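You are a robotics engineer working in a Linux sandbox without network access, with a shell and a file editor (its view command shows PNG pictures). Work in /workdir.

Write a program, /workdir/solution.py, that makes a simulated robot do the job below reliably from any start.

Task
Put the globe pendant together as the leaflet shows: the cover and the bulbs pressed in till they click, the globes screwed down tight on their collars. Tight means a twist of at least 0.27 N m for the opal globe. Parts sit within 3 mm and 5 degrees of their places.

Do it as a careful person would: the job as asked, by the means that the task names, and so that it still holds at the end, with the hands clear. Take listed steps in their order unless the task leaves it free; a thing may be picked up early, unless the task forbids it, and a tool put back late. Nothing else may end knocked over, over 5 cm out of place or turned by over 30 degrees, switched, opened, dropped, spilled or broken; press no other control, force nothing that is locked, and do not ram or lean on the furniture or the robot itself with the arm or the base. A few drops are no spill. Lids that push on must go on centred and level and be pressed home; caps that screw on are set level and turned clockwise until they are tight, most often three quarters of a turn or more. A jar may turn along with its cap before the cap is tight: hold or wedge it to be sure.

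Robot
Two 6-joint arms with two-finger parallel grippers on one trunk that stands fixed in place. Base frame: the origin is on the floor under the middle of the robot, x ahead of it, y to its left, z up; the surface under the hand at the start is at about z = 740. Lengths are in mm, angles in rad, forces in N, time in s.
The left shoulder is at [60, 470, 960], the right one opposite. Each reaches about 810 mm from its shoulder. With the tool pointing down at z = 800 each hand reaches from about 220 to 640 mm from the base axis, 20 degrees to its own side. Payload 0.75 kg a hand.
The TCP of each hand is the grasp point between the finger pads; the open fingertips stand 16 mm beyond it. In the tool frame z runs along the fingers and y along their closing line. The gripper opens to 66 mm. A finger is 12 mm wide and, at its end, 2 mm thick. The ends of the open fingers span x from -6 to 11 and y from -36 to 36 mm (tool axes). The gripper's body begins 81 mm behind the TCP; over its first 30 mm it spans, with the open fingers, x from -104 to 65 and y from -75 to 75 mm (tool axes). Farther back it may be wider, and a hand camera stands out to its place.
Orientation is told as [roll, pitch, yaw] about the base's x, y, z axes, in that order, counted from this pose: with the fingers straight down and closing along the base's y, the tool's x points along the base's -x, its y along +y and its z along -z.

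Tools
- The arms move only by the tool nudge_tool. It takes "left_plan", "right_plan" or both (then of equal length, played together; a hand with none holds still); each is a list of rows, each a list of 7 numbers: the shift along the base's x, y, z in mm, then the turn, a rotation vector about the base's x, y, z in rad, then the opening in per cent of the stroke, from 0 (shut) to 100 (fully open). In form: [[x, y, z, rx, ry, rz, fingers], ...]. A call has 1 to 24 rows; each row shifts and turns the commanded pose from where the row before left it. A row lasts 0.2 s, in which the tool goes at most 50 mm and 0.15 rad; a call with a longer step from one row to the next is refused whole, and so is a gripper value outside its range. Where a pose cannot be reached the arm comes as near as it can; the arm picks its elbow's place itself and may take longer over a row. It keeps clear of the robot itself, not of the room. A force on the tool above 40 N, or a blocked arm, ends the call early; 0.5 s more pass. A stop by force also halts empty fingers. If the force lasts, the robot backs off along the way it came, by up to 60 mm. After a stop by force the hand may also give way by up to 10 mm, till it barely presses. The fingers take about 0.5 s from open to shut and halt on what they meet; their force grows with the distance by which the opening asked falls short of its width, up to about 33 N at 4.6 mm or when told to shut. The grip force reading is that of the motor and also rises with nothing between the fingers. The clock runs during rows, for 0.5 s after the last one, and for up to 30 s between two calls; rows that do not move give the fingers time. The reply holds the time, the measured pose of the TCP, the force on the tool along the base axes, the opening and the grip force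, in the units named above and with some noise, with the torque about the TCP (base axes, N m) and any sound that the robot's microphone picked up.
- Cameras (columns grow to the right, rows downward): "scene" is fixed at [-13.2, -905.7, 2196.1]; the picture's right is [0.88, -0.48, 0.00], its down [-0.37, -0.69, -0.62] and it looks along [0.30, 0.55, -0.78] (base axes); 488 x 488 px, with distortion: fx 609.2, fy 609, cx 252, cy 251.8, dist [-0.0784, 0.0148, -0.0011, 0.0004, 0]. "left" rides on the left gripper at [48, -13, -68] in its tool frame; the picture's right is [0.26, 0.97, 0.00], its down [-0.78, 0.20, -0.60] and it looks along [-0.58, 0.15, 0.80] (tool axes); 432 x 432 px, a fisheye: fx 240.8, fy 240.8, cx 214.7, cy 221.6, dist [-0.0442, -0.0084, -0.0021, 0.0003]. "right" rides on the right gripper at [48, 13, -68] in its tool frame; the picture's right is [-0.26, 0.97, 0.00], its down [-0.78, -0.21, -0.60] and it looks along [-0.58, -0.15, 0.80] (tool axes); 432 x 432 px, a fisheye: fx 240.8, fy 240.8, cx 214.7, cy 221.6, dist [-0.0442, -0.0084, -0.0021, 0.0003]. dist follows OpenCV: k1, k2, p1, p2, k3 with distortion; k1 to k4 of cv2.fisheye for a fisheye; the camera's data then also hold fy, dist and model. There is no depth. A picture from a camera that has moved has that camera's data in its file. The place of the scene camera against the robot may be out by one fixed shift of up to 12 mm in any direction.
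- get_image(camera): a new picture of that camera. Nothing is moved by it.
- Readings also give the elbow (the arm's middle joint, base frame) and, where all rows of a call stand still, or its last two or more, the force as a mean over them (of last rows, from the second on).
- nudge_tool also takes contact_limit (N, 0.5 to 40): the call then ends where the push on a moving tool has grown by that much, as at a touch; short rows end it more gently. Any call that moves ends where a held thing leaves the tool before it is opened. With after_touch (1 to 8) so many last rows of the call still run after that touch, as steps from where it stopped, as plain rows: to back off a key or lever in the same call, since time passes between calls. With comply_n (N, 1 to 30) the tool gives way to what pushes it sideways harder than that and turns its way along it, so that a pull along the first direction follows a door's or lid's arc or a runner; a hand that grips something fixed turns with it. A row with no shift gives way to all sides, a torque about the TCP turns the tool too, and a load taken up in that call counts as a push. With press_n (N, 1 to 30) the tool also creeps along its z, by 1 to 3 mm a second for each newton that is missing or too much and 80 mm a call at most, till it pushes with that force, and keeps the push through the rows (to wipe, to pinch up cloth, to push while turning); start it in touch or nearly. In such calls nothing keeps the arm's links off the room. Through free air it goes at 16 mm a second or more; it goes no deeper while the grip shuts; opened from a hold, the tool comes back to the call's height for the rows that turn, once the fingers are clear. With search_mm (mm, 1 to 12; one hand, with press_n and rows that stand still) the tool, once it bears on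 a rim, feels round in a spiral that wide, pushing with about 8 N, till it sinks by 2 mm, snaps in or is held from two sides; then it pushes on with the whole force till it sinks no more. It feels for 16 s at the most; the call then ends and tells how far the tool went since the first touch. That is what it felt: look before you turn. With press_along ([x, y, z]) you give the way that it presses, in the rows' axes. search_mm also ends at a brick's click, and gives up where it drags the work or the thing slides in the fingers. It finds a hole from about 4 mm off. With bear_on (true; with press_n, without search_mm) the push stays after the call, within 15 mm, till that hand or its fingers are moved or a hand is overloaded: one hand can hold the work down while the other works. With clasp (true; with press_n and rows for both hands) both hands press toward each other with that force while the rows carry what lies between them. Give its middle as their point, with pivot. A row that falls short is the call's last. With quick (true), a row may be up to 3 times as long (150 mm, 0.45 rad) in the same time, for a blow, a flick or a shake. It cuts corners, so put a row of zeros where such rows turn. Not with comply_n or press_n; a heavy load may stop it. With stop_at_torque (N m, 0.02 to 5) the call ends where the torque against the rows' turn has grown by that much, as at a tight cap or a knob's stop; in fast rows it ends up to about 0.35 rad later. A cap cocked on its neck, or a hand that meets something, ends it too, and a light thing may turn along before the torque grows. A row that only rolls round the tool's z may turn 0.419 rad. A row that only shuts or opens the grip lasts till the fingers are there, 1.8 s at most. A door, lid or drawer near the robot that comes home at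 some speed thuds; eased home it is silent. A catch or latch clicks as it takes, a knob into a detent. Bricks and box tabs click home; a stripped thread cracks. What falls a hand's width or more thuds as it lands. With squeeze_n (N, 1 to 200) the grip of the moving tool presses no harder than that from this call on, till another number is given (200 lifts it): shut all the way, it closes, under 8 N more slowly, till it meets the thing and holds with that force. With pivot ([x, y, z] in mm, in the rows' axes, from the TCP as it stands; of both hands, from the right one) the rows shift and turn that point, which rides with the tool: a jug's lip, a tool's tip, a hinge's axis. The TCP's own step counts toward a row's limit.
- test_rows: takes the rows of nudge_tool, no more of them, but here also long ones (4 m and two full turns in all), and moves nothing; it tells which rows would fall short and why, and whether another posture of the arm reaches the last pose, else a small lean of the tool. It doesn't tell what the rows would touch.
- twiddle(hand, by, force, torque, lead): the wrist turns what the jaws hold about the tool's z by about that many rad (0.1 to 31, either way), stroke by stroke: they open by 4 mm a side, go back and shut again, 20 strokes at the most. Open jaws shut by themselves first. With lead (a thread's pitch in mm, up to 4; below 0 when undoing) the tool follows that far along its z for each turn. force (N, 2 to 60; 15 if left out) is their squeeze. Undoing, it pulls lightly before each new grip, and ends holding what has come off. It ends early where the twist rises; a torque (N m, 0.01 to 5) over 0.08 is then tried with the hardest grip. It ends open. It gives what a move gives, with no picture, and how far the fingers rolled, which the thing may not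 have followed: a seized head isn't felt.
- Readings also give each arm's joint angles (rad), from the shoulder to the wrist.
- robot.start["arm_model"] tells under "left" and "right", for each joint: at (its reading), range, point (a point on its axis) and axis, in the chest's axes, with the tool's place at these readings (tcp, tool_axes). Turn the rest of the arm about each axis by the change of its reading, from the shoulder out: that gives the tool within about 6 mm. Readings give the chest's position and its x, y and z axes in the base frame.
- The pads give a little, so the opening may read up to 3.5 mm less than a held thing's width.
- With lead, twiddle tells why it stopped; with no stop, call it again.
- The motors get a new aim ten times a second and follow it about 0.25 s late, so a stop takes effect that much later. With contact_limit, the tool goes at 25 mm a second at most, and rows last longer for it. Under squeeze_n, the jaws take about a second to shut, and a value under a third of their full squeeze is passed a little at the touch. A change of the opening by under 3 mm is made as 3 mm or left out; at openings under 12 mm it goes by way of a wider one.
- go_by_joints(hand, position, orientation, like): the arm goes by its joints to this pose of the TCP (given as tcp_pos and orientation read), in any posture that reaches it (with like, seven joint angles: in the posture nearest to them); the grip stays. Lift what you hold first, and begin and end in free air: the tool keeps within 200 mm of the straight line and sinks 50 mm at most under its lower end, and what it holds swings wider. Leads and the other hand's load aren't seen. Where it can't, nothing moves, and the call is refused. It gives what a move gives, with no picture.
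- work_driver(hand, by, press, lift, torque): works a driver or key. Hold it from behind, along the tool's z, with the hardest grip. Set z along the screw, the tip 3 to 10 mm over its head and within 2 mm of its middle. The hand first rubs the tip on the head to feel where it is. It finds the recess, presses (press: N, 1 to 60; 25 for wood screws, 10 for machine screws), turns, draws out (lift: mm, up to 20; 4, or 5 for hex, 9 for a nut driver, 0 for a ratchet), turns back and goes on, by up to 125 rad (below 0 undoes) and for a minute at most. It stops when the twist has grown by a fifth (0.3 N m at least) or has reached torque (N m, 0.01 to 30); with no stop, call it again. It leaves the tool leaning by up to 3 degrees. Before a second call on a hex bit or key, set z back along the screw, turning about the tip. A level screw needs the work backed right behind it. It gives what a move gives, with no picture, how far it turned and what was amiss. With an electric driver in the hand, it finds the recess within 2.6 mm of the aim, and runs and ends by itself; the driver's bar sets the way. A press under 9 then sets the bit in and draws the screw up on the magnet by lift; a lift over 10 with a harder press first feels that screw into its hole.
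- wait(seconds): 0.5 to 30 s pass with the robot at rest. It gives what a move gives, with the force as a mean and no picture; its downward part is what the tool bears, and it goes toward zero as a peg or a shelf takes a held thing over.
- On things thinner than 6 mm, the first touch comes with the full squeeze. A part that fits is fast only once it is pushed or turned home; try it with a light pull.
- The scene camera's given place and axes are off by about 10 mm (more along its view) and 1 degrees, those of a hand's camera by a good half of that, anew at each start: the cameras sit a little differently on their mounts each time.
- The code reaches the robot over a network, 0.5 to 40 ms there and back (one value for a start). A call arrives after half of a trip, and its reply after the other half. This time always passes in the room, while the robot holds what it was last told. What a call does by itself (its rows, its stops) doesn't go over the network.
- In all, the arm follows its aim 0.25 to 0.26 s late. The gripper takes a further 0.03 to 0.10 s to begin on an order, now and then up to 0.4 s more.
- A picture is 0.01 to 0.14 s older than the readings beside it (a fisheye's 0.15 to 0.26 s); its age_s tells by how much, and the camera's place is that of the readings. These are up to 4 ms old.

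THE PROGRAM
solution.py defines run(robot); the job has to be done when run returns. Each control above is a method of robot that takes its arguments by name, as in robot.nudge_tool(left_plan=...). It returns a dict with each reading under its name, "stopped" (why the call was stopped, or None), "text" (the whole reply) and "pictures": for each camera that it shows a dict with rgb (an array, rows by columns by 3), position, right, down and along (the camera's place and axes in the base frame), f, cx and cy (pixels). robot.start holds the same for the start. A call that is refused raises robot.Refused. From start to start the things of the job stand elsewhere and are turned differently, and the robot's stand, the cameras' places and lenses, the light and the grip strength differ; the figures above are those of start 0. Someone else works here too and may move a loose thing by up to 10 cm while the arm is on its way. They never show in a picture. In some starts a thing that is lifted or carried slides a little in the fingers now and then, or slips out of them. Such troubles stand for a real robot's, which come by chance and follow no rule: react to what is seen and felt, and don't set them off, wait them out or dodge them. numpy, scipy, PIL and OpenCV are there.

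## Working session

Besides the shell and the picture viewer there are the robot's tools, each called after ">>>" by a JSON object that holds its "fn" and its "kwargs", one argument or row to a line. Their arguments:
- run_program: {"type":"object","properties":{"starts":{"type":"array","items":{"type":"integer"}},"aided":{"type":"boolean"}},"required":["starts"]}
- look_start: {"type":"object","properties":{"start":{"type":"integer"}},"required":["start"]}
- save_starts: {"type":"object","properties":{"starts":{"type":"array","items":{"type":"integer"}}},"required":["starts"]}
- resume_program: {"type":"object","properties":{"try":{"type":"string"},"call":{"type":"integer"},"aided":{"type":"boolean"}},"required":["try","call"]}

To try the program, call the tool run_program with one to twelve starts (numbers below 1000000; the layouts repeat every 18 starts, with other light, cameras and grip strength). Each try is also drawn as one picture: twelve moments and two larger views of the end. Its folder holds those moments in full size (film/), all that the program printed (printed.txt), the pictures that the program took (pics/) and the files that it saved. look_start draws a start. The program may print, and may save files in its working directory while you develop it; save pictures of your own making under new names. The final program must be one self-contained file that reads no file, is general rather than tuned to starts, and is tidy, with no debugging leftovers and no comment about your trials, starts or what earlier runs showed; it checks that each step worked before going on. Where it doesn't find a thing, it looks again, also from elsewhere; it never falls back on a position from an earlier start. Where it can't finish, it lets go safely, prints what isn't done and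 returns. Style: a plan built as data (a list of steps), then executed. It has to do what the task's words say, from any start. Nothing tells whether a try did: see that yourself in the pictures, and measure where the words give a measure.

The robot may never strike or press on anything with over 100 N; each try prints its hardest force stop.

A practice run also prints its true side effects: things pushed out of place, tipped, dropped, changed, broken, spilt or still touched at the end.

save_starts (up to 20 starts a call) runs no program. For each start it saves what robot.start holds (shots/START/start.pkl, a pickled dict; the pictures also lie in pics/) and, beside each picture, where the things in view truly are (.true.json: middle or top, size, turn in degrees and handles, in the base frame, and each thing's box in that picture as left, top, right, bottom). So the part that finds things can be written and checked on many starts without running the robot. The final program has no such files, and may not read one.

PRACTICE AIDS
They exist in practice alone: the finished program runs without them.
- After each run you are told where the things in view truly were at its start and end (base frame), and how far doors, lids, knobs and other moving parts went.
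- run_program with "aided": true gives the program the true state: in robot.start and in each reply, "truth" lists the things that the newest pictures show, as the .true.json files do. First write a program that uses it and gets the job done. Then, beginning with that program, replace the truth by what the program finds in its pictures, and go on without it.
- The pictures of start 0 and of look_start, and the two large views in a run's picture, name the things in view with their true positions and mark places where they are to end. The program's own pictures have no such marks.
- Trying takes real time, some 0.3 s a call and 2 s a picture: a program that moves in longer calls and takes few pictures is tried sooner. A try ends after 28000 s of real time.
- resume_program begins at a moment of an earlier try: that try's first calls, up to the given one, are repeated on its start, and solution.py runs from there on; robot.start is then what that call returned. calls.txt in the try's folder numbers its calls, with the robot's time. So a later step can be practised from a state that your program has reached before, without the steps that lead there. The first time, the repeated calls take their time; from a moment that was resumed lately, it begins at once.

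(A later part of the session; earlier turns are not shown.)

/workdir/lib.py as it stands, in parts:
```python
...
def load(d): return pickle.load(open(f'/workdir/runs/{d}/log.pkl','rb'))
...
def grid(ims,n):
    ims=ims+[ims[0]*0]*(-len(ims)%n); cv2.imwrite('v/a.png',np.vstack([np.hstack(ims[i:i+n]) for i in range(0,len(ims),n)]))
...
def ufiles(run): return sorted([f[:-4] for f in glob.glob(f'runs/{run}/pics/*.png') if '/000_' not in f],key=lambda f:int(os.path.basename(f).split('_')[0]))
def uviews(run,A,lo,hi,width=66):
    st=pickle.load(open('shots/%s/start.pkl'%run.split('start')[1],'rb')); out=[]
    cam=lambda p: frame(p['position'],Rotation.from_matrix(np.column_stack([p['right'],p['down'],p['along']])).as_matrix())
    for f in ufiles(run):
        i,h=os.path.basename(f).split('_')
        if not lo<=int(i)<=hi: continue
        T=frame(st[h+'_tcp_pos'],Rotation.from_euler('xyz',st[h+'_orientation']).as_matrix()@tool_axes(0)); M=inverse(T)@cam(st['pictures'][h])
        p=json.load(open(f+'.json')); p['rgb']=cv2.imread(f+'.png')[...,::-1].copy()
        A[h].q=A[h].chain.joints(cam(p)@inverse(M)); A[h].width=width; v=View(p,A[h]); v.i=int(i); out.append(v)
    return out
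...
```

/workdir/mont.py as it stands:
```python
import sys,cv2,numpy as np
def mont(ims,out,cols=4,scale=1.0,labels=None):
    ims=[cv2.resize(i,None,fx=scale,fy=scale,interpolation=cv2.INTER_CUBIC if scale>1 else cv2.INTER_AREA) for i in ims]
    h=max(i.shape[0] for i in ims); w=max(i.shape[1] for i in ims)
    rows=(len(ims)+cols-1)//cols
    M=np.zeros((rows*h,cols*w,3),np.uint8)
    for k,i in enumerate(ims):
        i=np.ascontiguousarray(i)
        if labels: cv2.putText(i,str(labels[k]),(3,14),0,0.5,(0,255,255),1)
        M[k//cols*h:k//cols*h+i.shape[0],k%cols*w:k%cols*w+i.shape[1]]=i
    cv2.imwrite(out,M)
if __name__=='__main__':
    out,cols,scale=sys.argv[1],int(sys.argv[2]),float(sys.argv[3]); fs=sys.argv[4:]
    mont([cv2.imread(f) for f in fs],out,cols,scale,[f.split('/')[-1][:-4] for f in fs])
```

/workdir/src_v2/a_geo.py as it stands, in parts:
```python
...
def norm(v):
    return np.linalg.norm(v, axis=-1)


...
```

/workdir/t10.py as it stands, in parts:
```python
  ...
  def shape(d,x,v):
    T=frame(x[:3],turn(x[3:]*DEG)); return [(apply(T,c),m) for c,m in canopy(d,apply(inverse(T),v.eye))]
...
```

>>> {"fn": "run_program", "kwargs": {
  "starts": [1024,1025,1026,1027,1028]
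}}

```text
start 1024: the program ran to its end; ended at 2291 s after 1749 calls; force stops 0; side effects: none; picture: runs/030_start1024/film.png
truly, at the start (base frame, mm): pendant canopy middle [501.0, 12.0, 803.0], turned -93.0 degrees; brass collar middle [398.0, 72.0, 744.0], turned -31.0 degrees; brass collar middle [295.0, 47.0, 744.0], turned -48.0 degrees; brass collar middle [319.0, -144.0, 744.0], turned 53.0 degrees; brass collar middle [299.0, 194.0, 744.0], turned 93.0 degrees; terminal cover middle [604.0, -15.0, 750.0], turned 62.0 degrees; capsule bulb middle [577.0, -289.0, 761.0], turned 115.0 degrees; opal globe middle [621.0, 454.0, 772.0], turned -10.0 degrees; capsule bulb middle [601.0, -188.0, 761.0], turned 24.0 degrees; opal globe middle [340.0, 323.0, 772.0], turned -98.0 degrees; capsule bulb middle [541.0, -260.0, 761.0], turned 45.0 degrees; opal globe middle [623.0, 83.0, 772.0], turned 28.0 degrees; capsule bulb middle [438.0, -427.0, 761.0], turned 175.0 degrees; opal globe middle [640.0, 290.0, 772.0], turned -17.0 degrees; bulb holder middle [490.0, -320.0, 750.0], turned -90.0 degrees; globe holder middle [519.0, 323.0, 752.0], turned -86.0 degrees
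truly, at the end (base frame, mm): pendant canopy middle [436.0, 4.0, 803.0], turned -94.0 degrees; brass collar middle [432.0, -55.0, 854.0], turned -78.0 degrees; brass collar middle [440.0, 64.0, 854.0], turned -42.0 degrees; brass collar middle [426.0, -145.0, 819.0], turned 101.0 degrees; brass collar middle [447.0, 153.0, 819.0], turned 173.0 degrees; terminal cover middle [436.0, 4.0, 766.0], turned 86.0 degrees; opal globe middle [447.0, 154.0, 856.0], turned -66.0 degrees; opal globe middle [440.0, 64.0, 891.0], turned 11.0 degrees; opal globe middle [425.0, -146.0, 856.0], turned 10.0 degrees; opal globe middle [432.0, -56.0, 891.0], turned -48.0 degrees; bulb holder middle [490.0, -320.0, 750.0], turned -90.0 degrees; globe holder middle [519.0, 323.0, 752.0], turned -86.0 degrees
While trying to set collar 1 on: things round a collar have moved.
While trying to set collar 2 on: the left arm was stopped in row 4 (left hand): the held thing left the tool; the commanded pose is now the measured one.
While trying to press bulb 4 in: things round a bulb have moved.
Globe 1 is tight, at a twist of 0.56 N m.
Globe 2 is tight, at a twist of 0.57 N m.
Globe 3 is tight, at a twist of 0.65 N m.
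Globe 4 is tight, at a twist of 0.55 N m.
The pendant is put together.

start 1025: the program ran to its end; ended at 1919 s after 1448 calls; force stops 0; side effects: none; picture: runs/030_start1025/film.png
truly, at the start (base frame, mm): pendant canopy middle [514.0, -51.0, 803.0], turned -90.0 degrees; brass collar middle [364.0, -163.0, 744.0], turned 110.0 degrees; brass collar middle [357.0, 107.0, 744.0], turned -57.0 degrees; brass collar middle [604.0, -170.0, 744.0], turned 170.0 degrees; brass collar middle [279.0, 5.0, 744.0], turned -11.0 degrees; terminal cover middle [405.0, -94.0, 750.0], turned 11.0 degrees; capsule bulb middle [466.0, -503.0, 761.0], turned 83.0 degrees; opal globe middle [386.0, 368.0, 772.0], turned 94.0 degrees; capsule bulb middle [390.0, -433.0, 761.0], turned -107.0 degrees; opal globe middle [546.0, 375.0, 772.0], turned 169.0 degrees; capsule bulb middle [428.0, -294.0, 761.0], turned -35.0 degrees; opal globe middle [432.0, 270.0, 786.0], turned -71.0 degrees; capsule bulb middle [558.0, -448.0, 761.0], turned 126.0 degrees; opal globe middle [635.0, 216.0, 772.0], turned -161.0 degrees; bulb holder middle [545.0, -357.0, 750.0], turned -105.0 degrees; globe holder middle [472.0, 260.0, 752.0], turned -87.0 degrees
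truly, at the end (base frame, mm): pendant canopy middle [509.0, -47.0, 803.0], turned -89.0 degrees; brass collar middle [510.0, -107.0, 854.0], turned 160.0 degrees; brass collar middle [506.0, 103.0, 819.0], turned -47.0 degrees; brass collar middle [512.0, -197.0, 819.0], turned 151.0 degrees; brass collar middle [508.0, 12.0, 854.0], turned 51.0 degrees; terminal cover middle [509.0, -47.0, 766.0], turned -89.0 degrees; opal globe middle [508.0, 13.0, 891.0], turned 175.0 degrees; opal globe middle [506.0, 103.0, 856.0], turned 111.0 degrees; opal globe middle [510.0, -107.0, 891.0], turned -6.0 degrees; opal globe middle [511.0, -197.0, 856.0], turned 119.0 degrees; bulb holder middle [543.0, -356.0, 750.0], turned -106.0 degrees; globe holder middle [472.0, 260.0, 752.0], turned -87.0 degrees; key case middle [390.0, 850.0, 749.0], turned -85.0 degrees
Globe 1 is tight, at a twist of 0.70 N m.
Globe 2 is tight, at a twist of 0.66 N m.
Globe 3 is tight, at a twist of 0.54 N m.
Globe 4 is tight, at a twist of 0.62 N m.
The pendant is put together.

start 1026: the program ran to its end; ended at 2483 s after 1888 calls; force stops 0; side effects: none; picture: runs/030_start1026/film.png
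truly, at the start (base frame, mm): pendant canopy middle [545.0, 8.0, 803.0], turned -93.0 degrees; brass collar middle [305.0, 156.0, 744.0], turned 113.0 degrees; brass collar middle [373.0, 60.0, 744.0], turned -79.0 degrees; brass collar middle [397.0, -59.0, 744.0], turned 50.0 degrees; brass collar middle [642.0, 98.0, 744.0], turned 86.0 degrees; terminal cover middle [707.0, -176.0, 750.0], turned 0.0 degrees; capsule bulb middle [336.0, 36.0, 747.0], turned -40.0 degrees; opal globe middle [568.0, 627.0, 765.0], turned -7.0 degrees; capsule bulb middle [682.0, -120.0, 761.0], turned 102.0 degrees; opal globe middle [383.0, 133.0, 772.0], turned -173.0 degrees; capsule bulb middle [445.0, -321.0, 761.0], turned 23.0 degrees; opal globe middle [687.0, 412.0, 772.0], turned -137.0 degrees; capsule bulb middle [487.0, -282.0, 761.0], turned 174.0 degrees; opal globe middle [272.0, 396.0, 768.0], turned 23.0 degrees; bulb holder middle [540.0, -320.0, 750.0], turned -90.0 degrees; globe holder middle [537.0, 347.0, 752.0], turned -112.0 degrees
truly, at the end (base frame, mm): pendant canopy middle [492.0, 10.0, 803.0], turned -92.0 degrees; brass collar middle [498.0, 161.0, 819.0], turned 64.0 degrees; brass collar middle [490.0, -50.0, 854.0], turned -101.0 degrees; brass collar middle [487.0, -140.0, 819.0], turned 41.0 degrees; brass collar middle [495.0, 70.0, 854.0], turned 38.0 degrees; terminal cover middle [492.0, 10.0, 766.0], turned -92.0 degrees; opal globe middle [495.0, 70.0, 891.0], turned 110.0 degrees; opal globe middle [487.0, -140.0, 856.0], turned 125.0 degrees; opal globe middle [498.0, 160.0, 856.0], turned -178.0 degrees; opal globe middle [490.0, -50.0, 891.0], turned 35.0 degrees; globe holder middle [537.0, 347.0, 752.0], turned -112.0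 degrees; bulb holder middle [540.0, -320.0, 750.0], turned -90.0 degrees
Globe 1 is tight, at a twist of 0.63 N m.
Globe 2 is tight, at a twist of 0.53 N m.
While trying to set globe 3 on: things round a globe have moved.
Globe 3 is tight, at a twist of 0.93 N m.
While trying to set globe 4 on: things round a globe have moved.
Globe 4 is tight, at a twist of 0.91 N m.
The pendant is put together.

start 1027: the program ran to its end; ended at 1962 s after 1580 calls; force stops 0; side effects: none; picture: runs/030_start1027/film.png
truly, at the start (base frame, mm): pendant canopy middle [570.0, 0.0, 803.0], turned -90.0 degrees; brass collar middle [689.0, 128.0, 744.0], turned -162.0 degrees; brass collar middle [433.0, -174.0, 744.0], turned 29.0 degrees; brass collar middle [367.0, 269.0, 744.0], turned 164.0 degrees; brass collar middle [319.0, -210.0, 744.0], turned -85.0 degrees; terminal cover middle [448.0, 23.0, 750.0], turned -156.0 degrees; capsule bulb middle [625.0, -412.0, 761.0], turned -51.0 degrees; opal globe middle [687.0, 351.0, 772.0], turned -133.0 degrees; capsule bulb middle [356.0, -225.0, 761.0], turned -138.0 degrees; opal globe middle [555.0, 452.0, 772.0], turned 45.0 degrees; capsule bulb middle [675.0, -132.0, 761.0], turned 104.0 degrees; opal globe middle [344.0, 86.0, 768.0], turned 30.0 degrees; capsule bulb middle [387.0, -85.0, 761.0], turned 127.0 degrees; opal globe middle [671.0, 35.0, 772.0], turned 110.0 degrees; globe holder middle [558.0, 294.0, 752.0], turned -89.0 degrees; bulb holder middle [540.0, -320.0, 750.0], turned -90.0 degrees
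truly, at the end (base frame, mm): pendant canopy middle [514.0, -5.0, 803.0], turned -89.0 degrees; brass collar middle [514.0, 55.0, 854.0], turned -144.0 degrees; brass collar middle [515.0, -65.0, 854.0], turned -10.0 degrees; brass collar middle [513.0, 145.0, 819.0], turned 80.0 degrees; brass collar middle [516.0, -155.0, 819.0], turned 176.0 degrees; terminal cover middle [514.0, -5.0, 766.0], turned -90.0 degrees; opal globe middle [515.0, -65.0, 891.0], turned 117.0 degrees; opal globe middle [513.0, 145.0, 856.0], turned -48.0 degrees; opal globe middle [513.0, 55.0, 891.0], turned -156.0 degrees; opal globe middle [516.0, -155.0, 856.0], turned -102.0 degrees; bulb holder middle [540.0, -320.0, 750.0], turned -90.0 degrees; globe holder middle [558.0, 294.0, 752.0], turned -89.0 degrees
Globe 1 is tight, at a twist of 0.67 N m.
Globe 2 is tight, at a twist of 0.55 N m.
Globe 3 is tight, at a twist of 0.68 N m.
Globe 4 is tight, at a twist of 0.67 N m.
The pendant is put together.

start 1028: the program ran to its end; ended at 2114 s after 1701 calls; force stops 0; side effects: none; picture: runs/030_start1028/film.png
truly, at the start (base frame, mm): pendant canopy middle [562.0, 60.0, 803.0], turned -103.0 degrees; brass collar middle [377.0, -81.0, 744.0], turned 108.0 degrees; brass collar middle [343.0, 192.0, 744.0], turned -68.0 degrees; brass collar middle [331.0, 117.0, 744.0], turned -58.0 degrees; brass collar middle [348.0, 314.0, 744.0], turned -101.0 degrees; terminal cover middle [254.0, -151.0, 750.0], turned 40.0 degrees; capsule bulb middle [409.0, -389.0, 761.0], turned 45.0 degrees; opal globe middle [408.0, 93.0, 772.0], turned -38.0 degrees; capsule bulb middle [570.0, -330.0, 761.0], turned -33.0 degrees; opal globe middle [580.0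, 427.0, 786.0], turned -123.0 degrees; capsule bulb middle [413.0, -14.0, 761.0], turned 19.0 degrees; opal globe middle [492.0, 329.0, 772.0], turned -105.0 degrees; capsule bulb middle [419.0, -193.0, 761.0], turned 98.0 degrees; opal globe middle [482.0, 483.0, 772.0], turned 21.0 degrees; globe holder middle [588.0, 411.0, 752.0], turned -65.0 degrees; bulb holder middle [490.0, -270.0, 750.0], turned -90.0 degrees
truly, at the end (base frame, mm): pendant canopy middle [550.0, 64.0, 803.0], turned -103.0 degrees; brass collar middle [515.0, -82.0, 819.0], turned 115.0 degrees; brass collar middle [564.0, 122.0, 854.0], turned -1.0 degrees; brass collar middle [536.0, 6.0, 854.0], turned -68.0 degrees; brass collar middle [585.0, 209.0, 819.0], turned 100.0 degrees; terminal cover middle [550.0, 64.0, 766.0], turned -104.0 degrees; opal globe middle [516.0, -82.0, 856.0], turned -71.0 degrees; opal globe middle [564.0, 122.0, 891.0], turned -64.0 degrees; opal globe middle [536.0, 5.0, 891.0], turned 84.0 degrees; opal globe middle [585.0, 210.0, 856.0], turned 129.0 degrees; bulb holder middle [490.0, -270.0, 750.0], turned -90.0 degrees; globe holder middle [588.0, 411.0, 752.0], turned -65.0 degrees
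While trying to set collar 2 on: things round a collar have moved.
Globe 1 is tight, at a twist of 0.52 N m.
Globe 2 is tight, at a twist of 0.62 N m.
Globe 3 is tight, at a twist of 0.83 N m.
Globe 4 is tight, at a twist of 0.54 N m.
The pendant is put together.
```

```bash
cd /workdir && ls runs/030_start1024/film && cat > u8.py <<'EOF'
from lib import *
runs=[d[5:] for d in sorted(glob.glob('runs/029_*')+glob.glob('runs/030_*'))]
def lab(im,t): im=im.copy(); cv2.putText(im,t,(4,16),0,.5,(0,0,255),2); return im
rows=[]
for r in runs:
    F=ufiles(r); H=''.join(os.path.basename(f).split('_')[1][0] for f in F); P=np.array([json.load(open(f+'.json'))['position'] for f in F])
    S=[i for i in range(len(F)-19) if H[i:i+20]=='l'*10+'r'*10 and norm(P[i:i+20]-P[:20]).max()<90]
    print(r,len(F),[os.path.basename(F[i]) for i in S])
    for i in S[1:]: rows.append([lab(cv2.resize(cv2.imread(f+'.png'),(260,260)),r[9:]+' '+os.path.basename(f)) for f in F[i-6:i]])
for k in (0,1): cv2.imwrite(f'v/sb{k}.png',np.vstack([np.hstack(r) for r in rows[5*k:5*k+5]]))
EOF
python3 u8.py
```

```text
00_0s.png
01_50s.png
02_142s.png
03_221s.png
04_343s.png
05_525s.png
06_798s.png
07_984s.png
08_1210s.png
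09_1494s.png
10_1937s.png
11_2291s.png
029_start1019 160 ['007_left']
029_start1020 182 ['007_left', '365_left']
029_start1021 209 ['007_left', '094_left', '545_left']
029_start1022 168 ['007_left']
029_start1023 196 ['007_left', '1283_left']
030_start1024 232 ['007_left', '312_left', '447_left', '876_left']
030_start1025 150 ['007_left']
030_start1026 244 ['007_left', '1182_left', '1554_left']
030_start1027 170 ['007_left']
030_start1028 186 ['007_left', '236_left']
```

View /workdir/v/sb0.png

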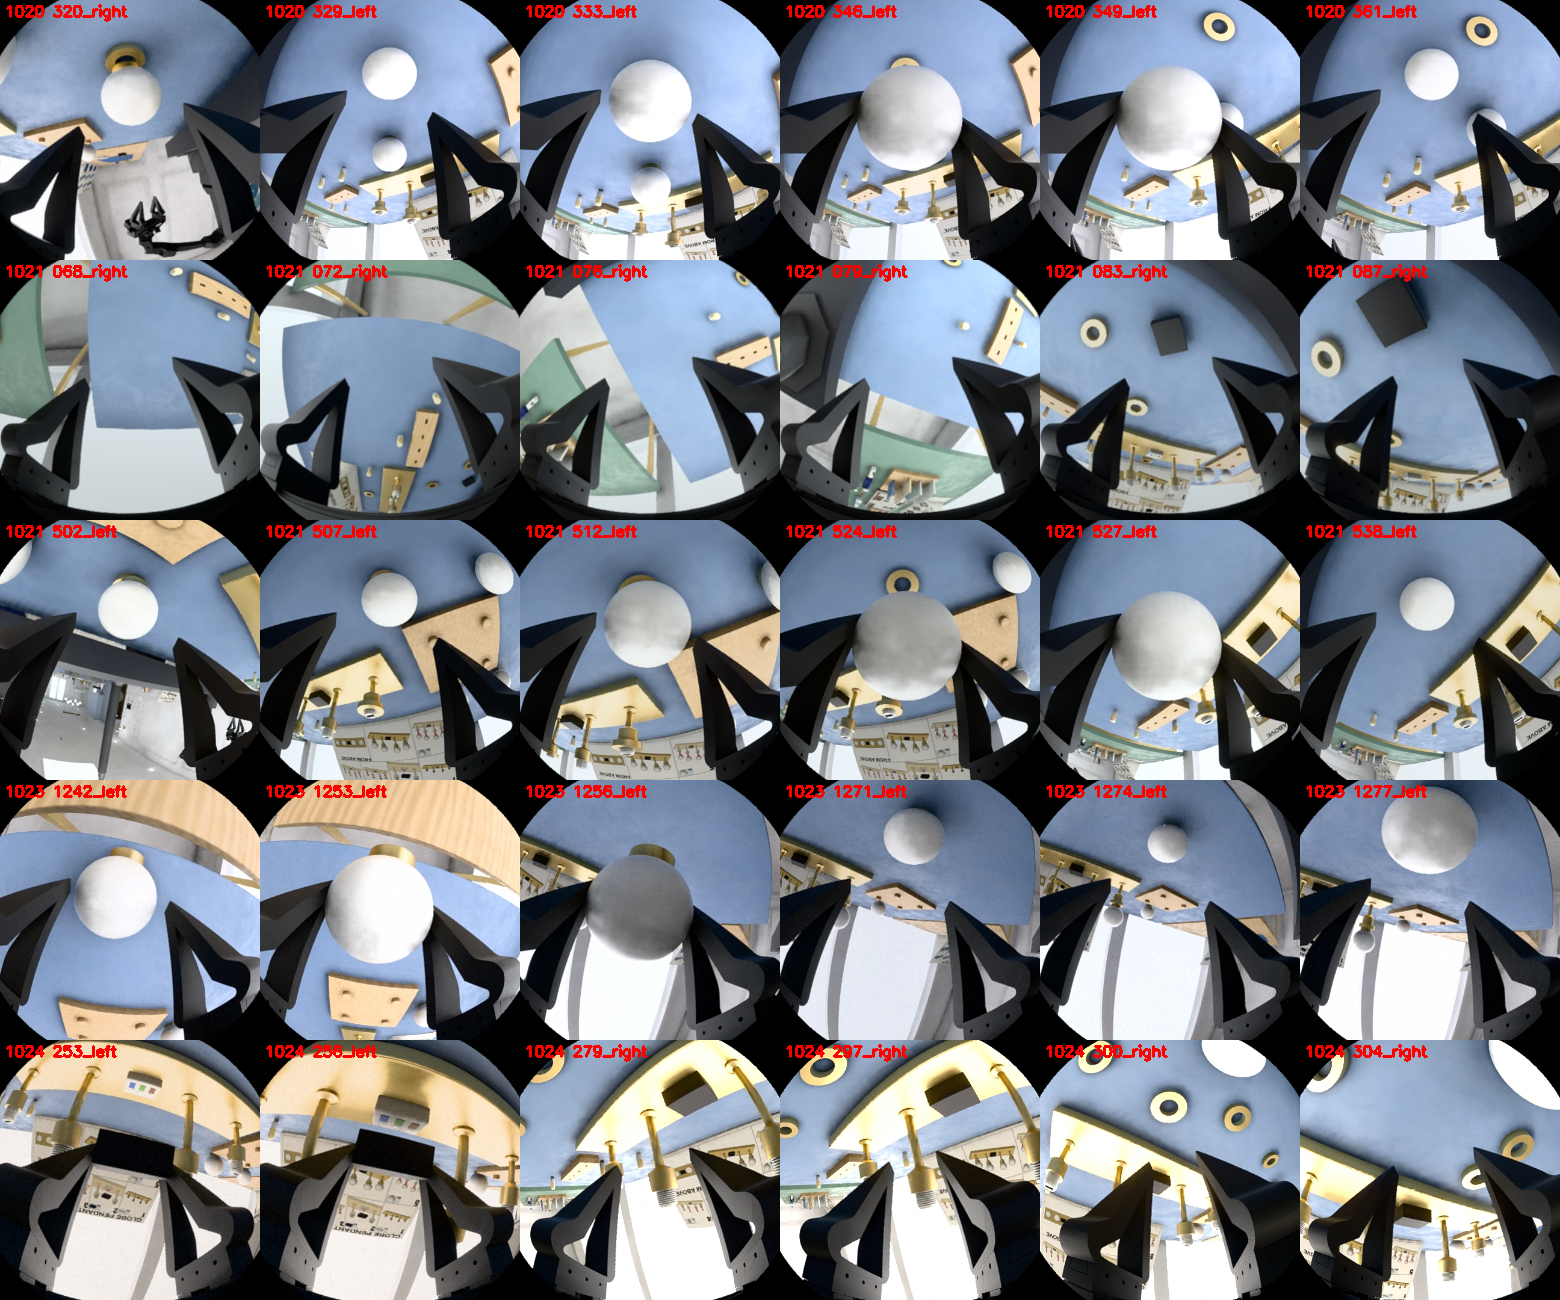

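View /workdir/v/sb1.png

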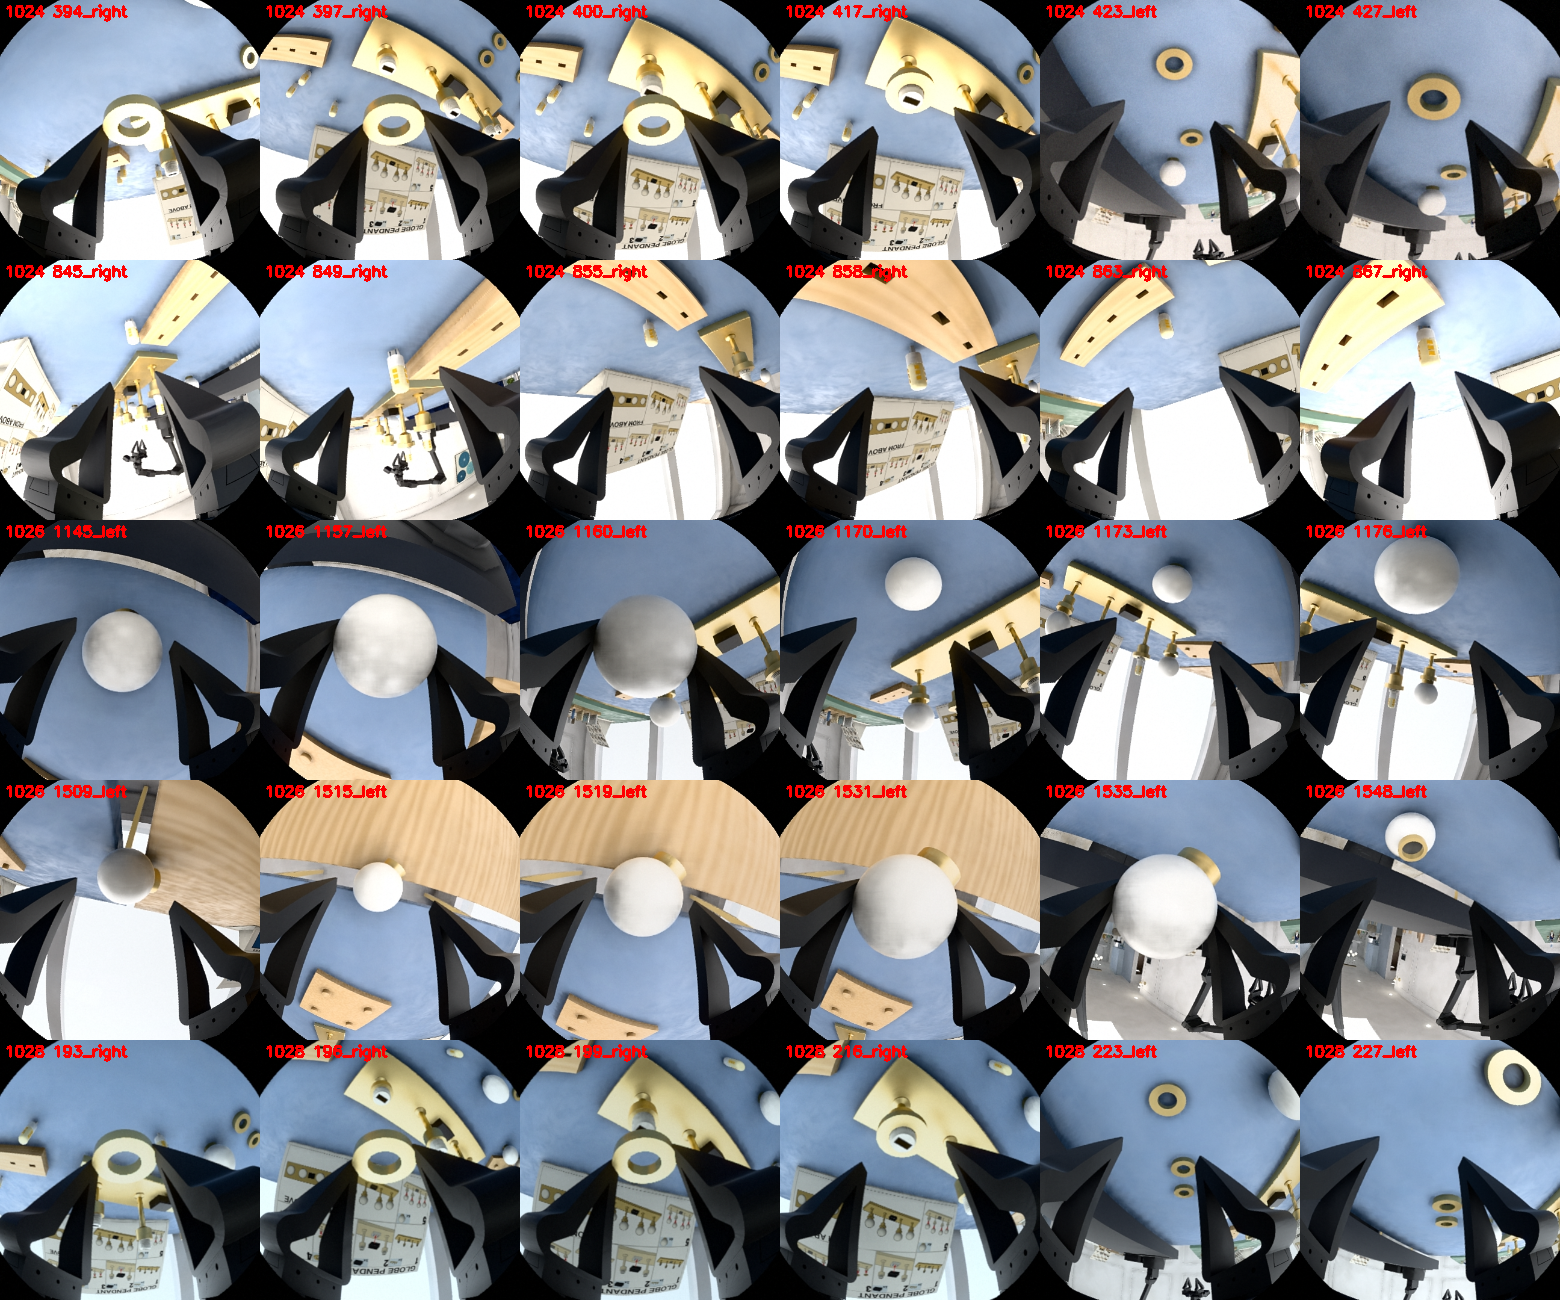

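```bash
cd /workdir && cat > u9.py <<'EOF'
from lib import *
END={1019:(555,106,-83),1020:(560,-4,-102),1021:(483,39,-89),1022:(589,-118,-88),1023:(597,-117,-86),1024:(436,4,-94),1025:(509,-47,-89),1026:(492,10,-92),1027:(514,-5,-89),1028:(550,64,-103)}
def lab(im,t): im=im.copy(); cv2.putText(im,t,(4,16),0,.5,(0,0,255),2); return im
A,B=[],[]
for d in sorted(glob.glob('runs/029_*')+glob.glob('runs/030_*')):
    r=d[5:]; F=ufiles(r); c=np.array([*END[int(r[9:])][:2],860.])
    def held(f):
        im=cv2.imread(f+'.png').astype(float); y,x=np.indices(im.shape[:2]); m=np.hypot(x-215,y-190)<60; w=np.log((im[...,2]+8)/(im[...,0]+8))[m]
        return w.std()<.04 and abs(w.mean())<.15
    J=[json.load(open(f+'.json')) for f in F]
    k=next(i for i,f in enumerate(F) if int(os.path.basename(f).split('_')[0])>(560 if r[9:]!='1021' else 700) and held(f) and J[i]['position'][2]>960)
    A.append(lab(cv2.resize(cv2.imread(F[k]+'.png')[:260],(400,240)),r[9:]+' '+os.path.basename(F[k])))
    im=cv2.imread(sorted(glob.glob(d+'/film/*'))[-1]); B.append(lab(cv2.resize(im[110:400,90:420],(400,350),interpolation=cv2.INTER_CUBIC),r[9:]))
grid(A,4); os.rename('v/a.png','v/b.png'); grid(B,4)
EOF
python3 u9.py && echo ok
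```

```text
ok
```

View /workdir/v/a.png

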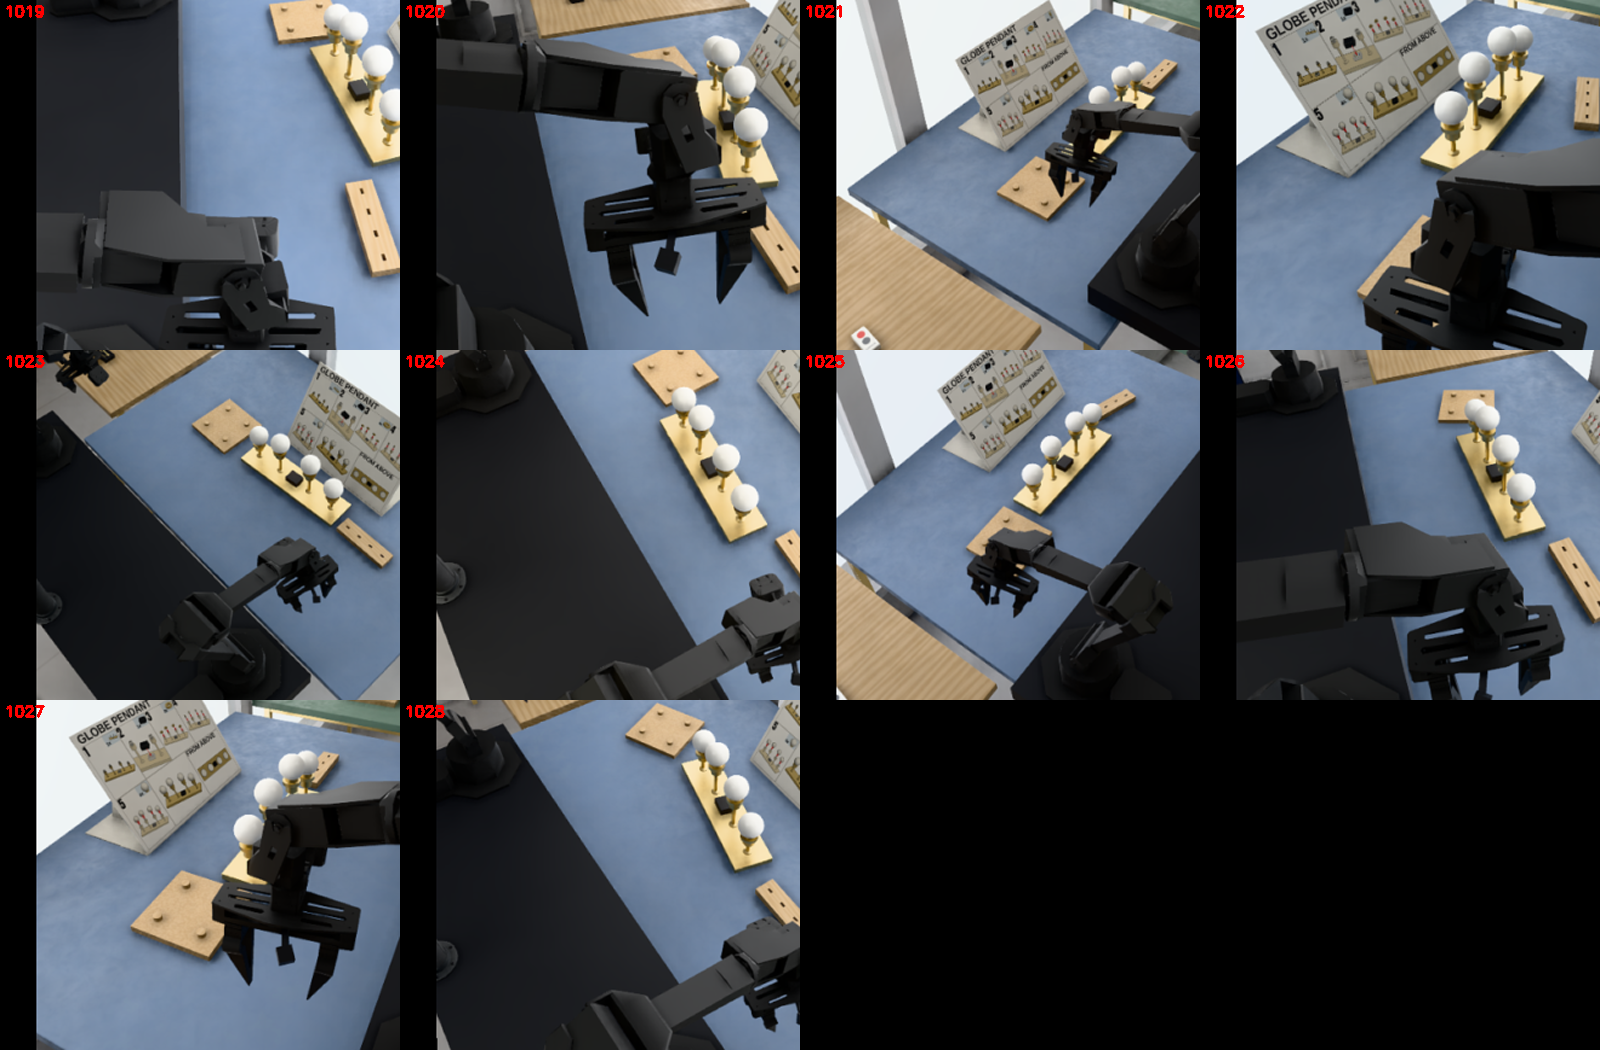

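View /workdir/v/b.png

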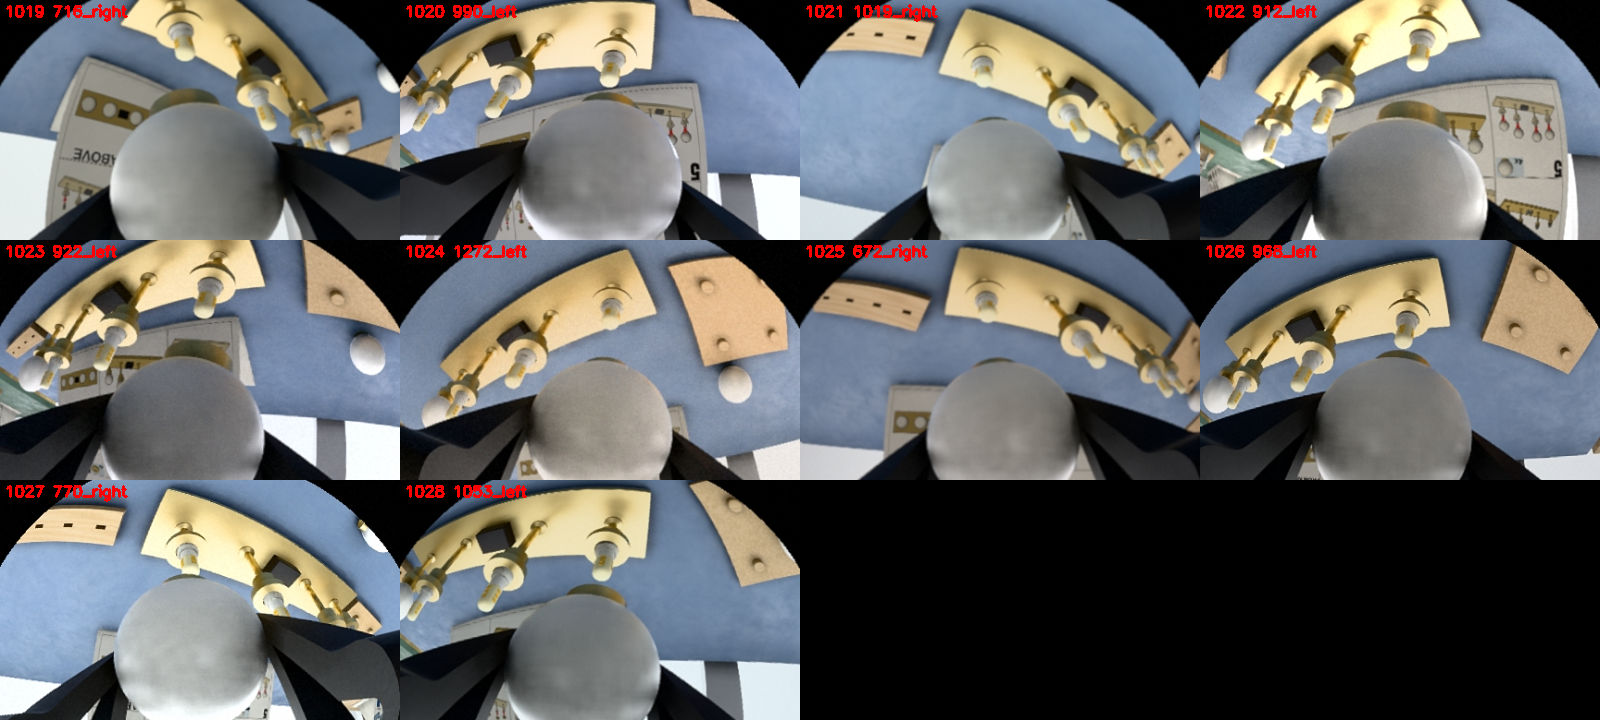

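>>> {"fn": "run_program", "kwargs": {
  "starts": [1029,1030,1031,1034]
}}

```text
start 1029: the program ran to its end; ended at 2366 s after 1839 calls; force stops 0; side effects: none; picture: runs/031_start1029/film.png
truly, at the start (base frame, mm): pendant canopy middle [549.0, 114.0, 803.0], turned 88.0 degrees; brass collar middle [449.0, 250.0, 744.0], turned -177.0 degrees; brass collar middle [282.0, 46.0, 744.0], turned 130.0 degrees; brass collar middle [386.0, 112.0, 744.0], turned 154.0 degrees; brass collar middle [434.0, 26.0, 744.0], turned 30.0 degrees; terminal cover middle [341.0, -82.0, 750.0], turned 64.0 degrees; capsule bulb middle [628.0, -104.0, 761.0], turned -35.0 degrees; opal globe middle [417.0, 423.0, 786.0], turned 38.0 degrees; capsule bulb middle [430.0, -303.0, 761.0], turned -117.0 degrees; opal globe middle [488.0, 538.0, 772.0], turned 91.0 degrees; capsule bulb middle [365.0, 45.0, 761.0], turned 36.0 degrees; opal globe middle [340.0, 239.0, 772.0], turned 63.0 degrees; capsule bulb middle [468.0, -345.0, 761.0], turned 88.0 degrees; opal globe middle [616.0, 522.0, 772.0], turned -24.0 degrees; globe holder middle [495.0, 410.0, 752.0], turned -90.0 degrees; bulb holder middle [384.0, -241.0, 750.0], turned -81.0 degrees
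truly, at the end (base frame, mm): pendant canopy middle [526.0, 120.0, 803.0], turned 84.0 degrees; brass collar middle [543.0, 269.0, 819.0], turned 127.0 degrees; brass collar middle [533.0, 180.0, 854.0], turned 146.0 degrees; brass collar middle [519.0, 61.0, 854.0], turned -153.0 degrees; brass collar middle [509.0, -29.0, 819.0], turned -1.0 degrees; terminal cover middle [526.0, 120.0, 766.0], turned 85.0 degrees; opal globe middle [533.0, 180.0, 891.0], turned -103.0 degrees; opal globe middle [543.0, 269.0, 856.0], turned -55.0 degrees; opal globe middle [510.0, -29.0, 856.0], turned -87.0 degrees; opal globe middle [520.0, 61.0, 891.0], turned -170.0 degrees; globe holder middle [495.0, 410.0, 752.0], turned -90.0 degrees; bulb holder middle [384.0, -241.0, 750.0], turned -81.0 degrees; model tv unit middle [345.0, -850.0, 761.0], turned -90.0 degrees
While trying to press bulb 4 in: things round a bulb have moved.
While trying to press bulb 4 in: things round a bulb have moved.
Globe 1 is tight, at a twist of 0.51 N m.
Globe 2 is tight, at a twist of 0.55 N m.
Globe 3 is tight, at a twist of 0.52 N m.
Globe 4 is tight, at a twist of 0.53 N m.
The pendant is put together.

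start 1030: the program ran to its end; ended at 2087 s after 1707 calls; force stops 0; side effects: none; picture: runs/031_start1030/film.png
truly, at the start (base frame, mm): pendant canopy middle [577.0, -59.0, 803.0], turned -80.0 degrees; brass collar middle [276.0, 64.0, 744.0], turned 144.0 degrees; brass collar middle [304.0, -156.0, 744.0], turned 99.0 degrees; brass collar middle [447.0, -11.0, 744.0], turned 157.0 degrees; brass collar middle [284.0, -303.0, 744.0], turned -86.0 degrees; terminal cover middle [575.0, -316.0, 750.0], turned 150.0 degrees; capsule bulb middle [541.0, -410.0, 761.0], turned -158.0 degrees; opal globe middle [401.0, -20.0, 772.0], turned -119.0 degrees; capsule bulb middle [389.0, -408.0, 761.0], turned 89.0 degrees; opal globe middle [545.0, 376.0, 772.0], turned -96.0 degrees; capsule bulb middle [467.0, -182.0, 761.0], turned -28.0 degrees; opal globe middle [628.0, 243.0, 772.0], turned 150.0 degrees; capsule bulb middle [433.0, -464.0, 761.0], turned -114.0 degrees; opal globe middle [363.0, 250.0, 772.0], turned 87.0 degrees; globe holder middle [495.0, 260.0, 752.0], turned -90.0 degrees; bulb holder middle [460.0, -368.0, 750.0], turned -99.0 degrees
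truly, at the end (base frame, mm): pendant canopy middle [571.0, -55.0, 803.0], turned -79.0 degrees; brass collar middle [543.0, 93.0, 819.0], turned -147.0 degrees; brass collar middle [581.0, -113.0, 854.0], turned 9.0 degrees; brass collar middle [560.0, 5.0, 854.0], turned -147.0 degrees; brass collar middle [598.0, -203.0, 819.0], turned 125.0 degrees; terminal cover middle [571.0, -55.0, 766.0], turned -79.0 degrees; opal globe middle [599.0, -202.0, 856.0], turned 118.0 degrees; opal globe middle [543.0, 93.0, 856.0], turned -6.0 degrees; opal globe middle [582.0, -114.0, 891.0], turned -13.0 degrees; opal globe middle [559.0, 4.0, 891.0], turned -162.0 degrees; bulb holder middle [460.0, -368.0, 750.0], turned -99.0 degrees; globe holder middle [495.0, 260.0, 752.0], turned -90.0 degrees; key case middle [390.0, 850.0, 749.0], turned -85.0 degrees
Globe 1 is tight, at a twist of 0.49 N m.
Globe 2 is tight, at a twist of 0.52 N m.
Globe 3 is tight, at a twist of 0.56 N m.
Globe 4 is tight, at a twist of 0.53 N m.
The pendant is put together.

start 1031: the program ran to its end; ended at 2046 s after 1582 calls; force stops 0; side effects: none; picture: runs/031_start1031/film.png
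truly, at the start (base frame, mm): pendant canopy middle [520.0, -50.0, 803.0], turned -90.0 degrees; brass collar middle [351.0, -103.0, 744.0], turned -120.0 degrees; brass collar middle [625.0, -26.0, 744.0], turned 71.0 degrees; brass collar middle [327.0, 114.0, 744.0], turned -16.0 degrees; brass collar middle [407.0, 22.0, 744.0], turned 177.0 degrees; terminal cover middle [614.0, -297.0, 750.0], turned -56.0 degrees; capsule bulb middle [375.0, -250.0, 761.0], turned -141.0 degrees; opal globe middle [516.0, 400.0, 772.0], turned -76.0 degrees; capsule bulb middle [427.0, 58.0, 761.0], turned -76.0 degrees; opal globe middle [636.0, 302.0, 772.0], turned -142.0 degrees; capsule bulb middle [379.0, -216.0, 761.0], turned -72.0 degrees; opal globe middle [329.0, 69.0, 772.0], turned 7.0 degrees; capsule bulb middle [424.0, -352.0, 761.0], turned -98.0 degrees; opal globe middle [648.0, -210.0, 768.0], turned -35.0 degrees; bulb holder middle [460.0, -353.0, 750.0], turned -69.0 degrees; globe holder middle [495.0, 260.0, 752.0], turned -90.0 degrees
truly, at the end (base frame, mm): pendant canopy middle [466.0, -54.0, 803.0], turned -90.0 degrees; brass collar middle [465.0, -113.0, 854.0], turned -131.0 degrees; brass collar middle [466.0, 96.0, 819.0], turned 65.0 degrees; brass collar middle [466.0, 7.0, 854.0], turned 43.0 degrees; brass collar middle [465.0, -204.0, 819.0], turned 157.0 degrees; terminal cover middle [466.0, -54.0, 766.0], turned -90.0 degrees; opal globe middle [466.0, 96.0, 856.0], turned -37.0 degrees; opal globe middle [466.0, -114.0, 891.0], turned -135.0 degrees; opal globe middle [466.0, -204.0, 856.0], turned -23.0 degrees; opal globe middle [466.0, 6.0, 891.0], turned 80.0 degrees; bulb holder middle [460.0, -353.0, 750.0], turned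 -69.0 degrees; globe holder middle [495.0, 260.0, 752.0], turned -90.0 degrees; key case middle [390.0, 850.0, 749.0], turned -85.0 degrees
Globe 1 is tight, at a twist of 0.53 N m.
Globe 2 is tight, at a twist of 0.54 N m.
Globe 3 is tight, at a twist of 0.64 N m.
Globe 4 is tight, at a twist of 0.60 N m.
The pendant is put together.

start 1034: the program ran to its end; ended at 2559 s after 1970 calls; force stops 0; side effects: none; picture: runs/031_start1034/film.png
truly, at the start (base frame, mm): pendant canopy middle [523.0, 46.0, 803.0], turned -93.0 degrees; brass collar middle [393.0, -68.0, 744.0], turned 164.0 degrees; brass collar middle [323.0, 128.0, 744.0], turned -23.0 degrees; brass collar middle [418.0, -168.0, 744.0], turned 83.0 degrees; brass collar middle [618.0, -291.0, 744.0], turned -84.0 degrees; terminal cover middle [328.0, 41.0, 750.0], turned 54.0 degrees; capsule bulb middle [618.0, -207.0, 761.0], turned -106.0 degrees; opal globe middle [503.0, 505.0, 772.0], turned 2.0 degrees; capsule bulb middle [622.0, -297.0, 761.0], turned 33.0 degrees; opal globe middle [613.0, 418.0, 772.0], turned -166.0 degrees; capsule bulb middle [404.0, -174.0, 770.0], turned -165.0 degrees; opal globe middle [640.0, 128.0, 772.0], turned -114.0 degrees; capsule bulb middle [571.0, -264.0, 748.0], turned -79.0 degrees; opal globe middle [336.0, 338.0, 772.0], turned -99.0 degrees; bulb holder middle [504.0, -268.0, 750.0], turned -92.0 degrees; globe holder middle [485.0, 400.0, 752.0], turned -97.0 degrees
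truly, at the end (base frame, mm): pendant canopy middle [519.0, 47.0, 803.0], turned -93.0 degrees; brass collar middle [511.0, -103.0, 819.0], turned 153.0 degrees; brass collar middle [529.0, 196.0, 819.0], turned 57.0 degrees; brass collar middle [522.0, 106.0, 854.0], turned -167.0 degrees; brass collar middle [516.0, -14.0, 854.0], turned -35.0 degrees; terminal cover middle [519.0, 47.0, 766.0], turned -93.0 degrees; opal globe middle [528.0, 196.0, 856.0], turned 10.0 degrees; opal globe middle [523.0, 107.0, 891.0], turned -169.0 degrees; opal globe middle [516.0, -13.0, 891.0], turned -131.0 degrees; opal globe middle [510.0, -103.0, 856.0], turned 8.0 degrees; globe holder middle [485.0, 400.0, 752.0], turned -97.0 degrees; bulb holder middle [504.0, -268.0, 750.0], turned -92.0 degrees
While trying to set collar 3 on: things round a bulb have moved.
While trying to press bulb 2 in: things round a bulb have moved.
Globe 1 is tight, at a twist of 0.69 N m.
Globe 2 is tight, at a twist of 0.71 N m.
Globe 3 is tight, at a twist of 0.67 N m.
Globe 4 is tight, at a twist of 0.58 N m.
The pendant is put together.
```

```bash
cd /workdir && cmp solution.py final_v2.py && echo same; wc -l solution.py; ls runs | tail -20; cat u8.py
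```

```text
same
2127 solution.py
025_start52
026_start1014
026_start1015
026_start1016
026_start1017
026_start1018
029_start1019
029_start1020
029_start1021
029_start1022
029_start1023
030_start1024
030_start1025
030_start1026
030_start1027
030_start1028
031_start1029
031_start1030
031_start1031
031_start1034
from lib import *
runs=[d[5:] for d in sorted(glob.glob('runs/029_*')+glob.glob('runs/030_*'))]
def lab(im,t): im=im.copy(); cv2.putText(im,t,(4,16),0,.5,(0,0,255),2); return im
rows=[]
for r in runs:
    F=ufiles(r); H=''.join(os.path.basename(f).split('_')[1][0] for f in F); P=np.array([json.load(open(f+'.json'))['position'] for f in F])
    S=[i for i in range(len(F)-19) if H[i:i+20]=='l'*10+'r'*10 and norm(P[i:i+20]-P[:20]).max()<90]
    print(r,len(F),[os.path.basename(F[i]) for i in S])
    for i in S[1:]: rows.append([lab(cv2.resize(cv2.imread(f+'.png'),(260,260)),r[9:]+' '+os.path.basename(f)) for f in F[i-6:i]])
for k in (0,1): cv2.imwrite(f'v/sb{k}.png',np.vstack([np.hstack(r) for r in rows[5*k:5*k+5]]))
```

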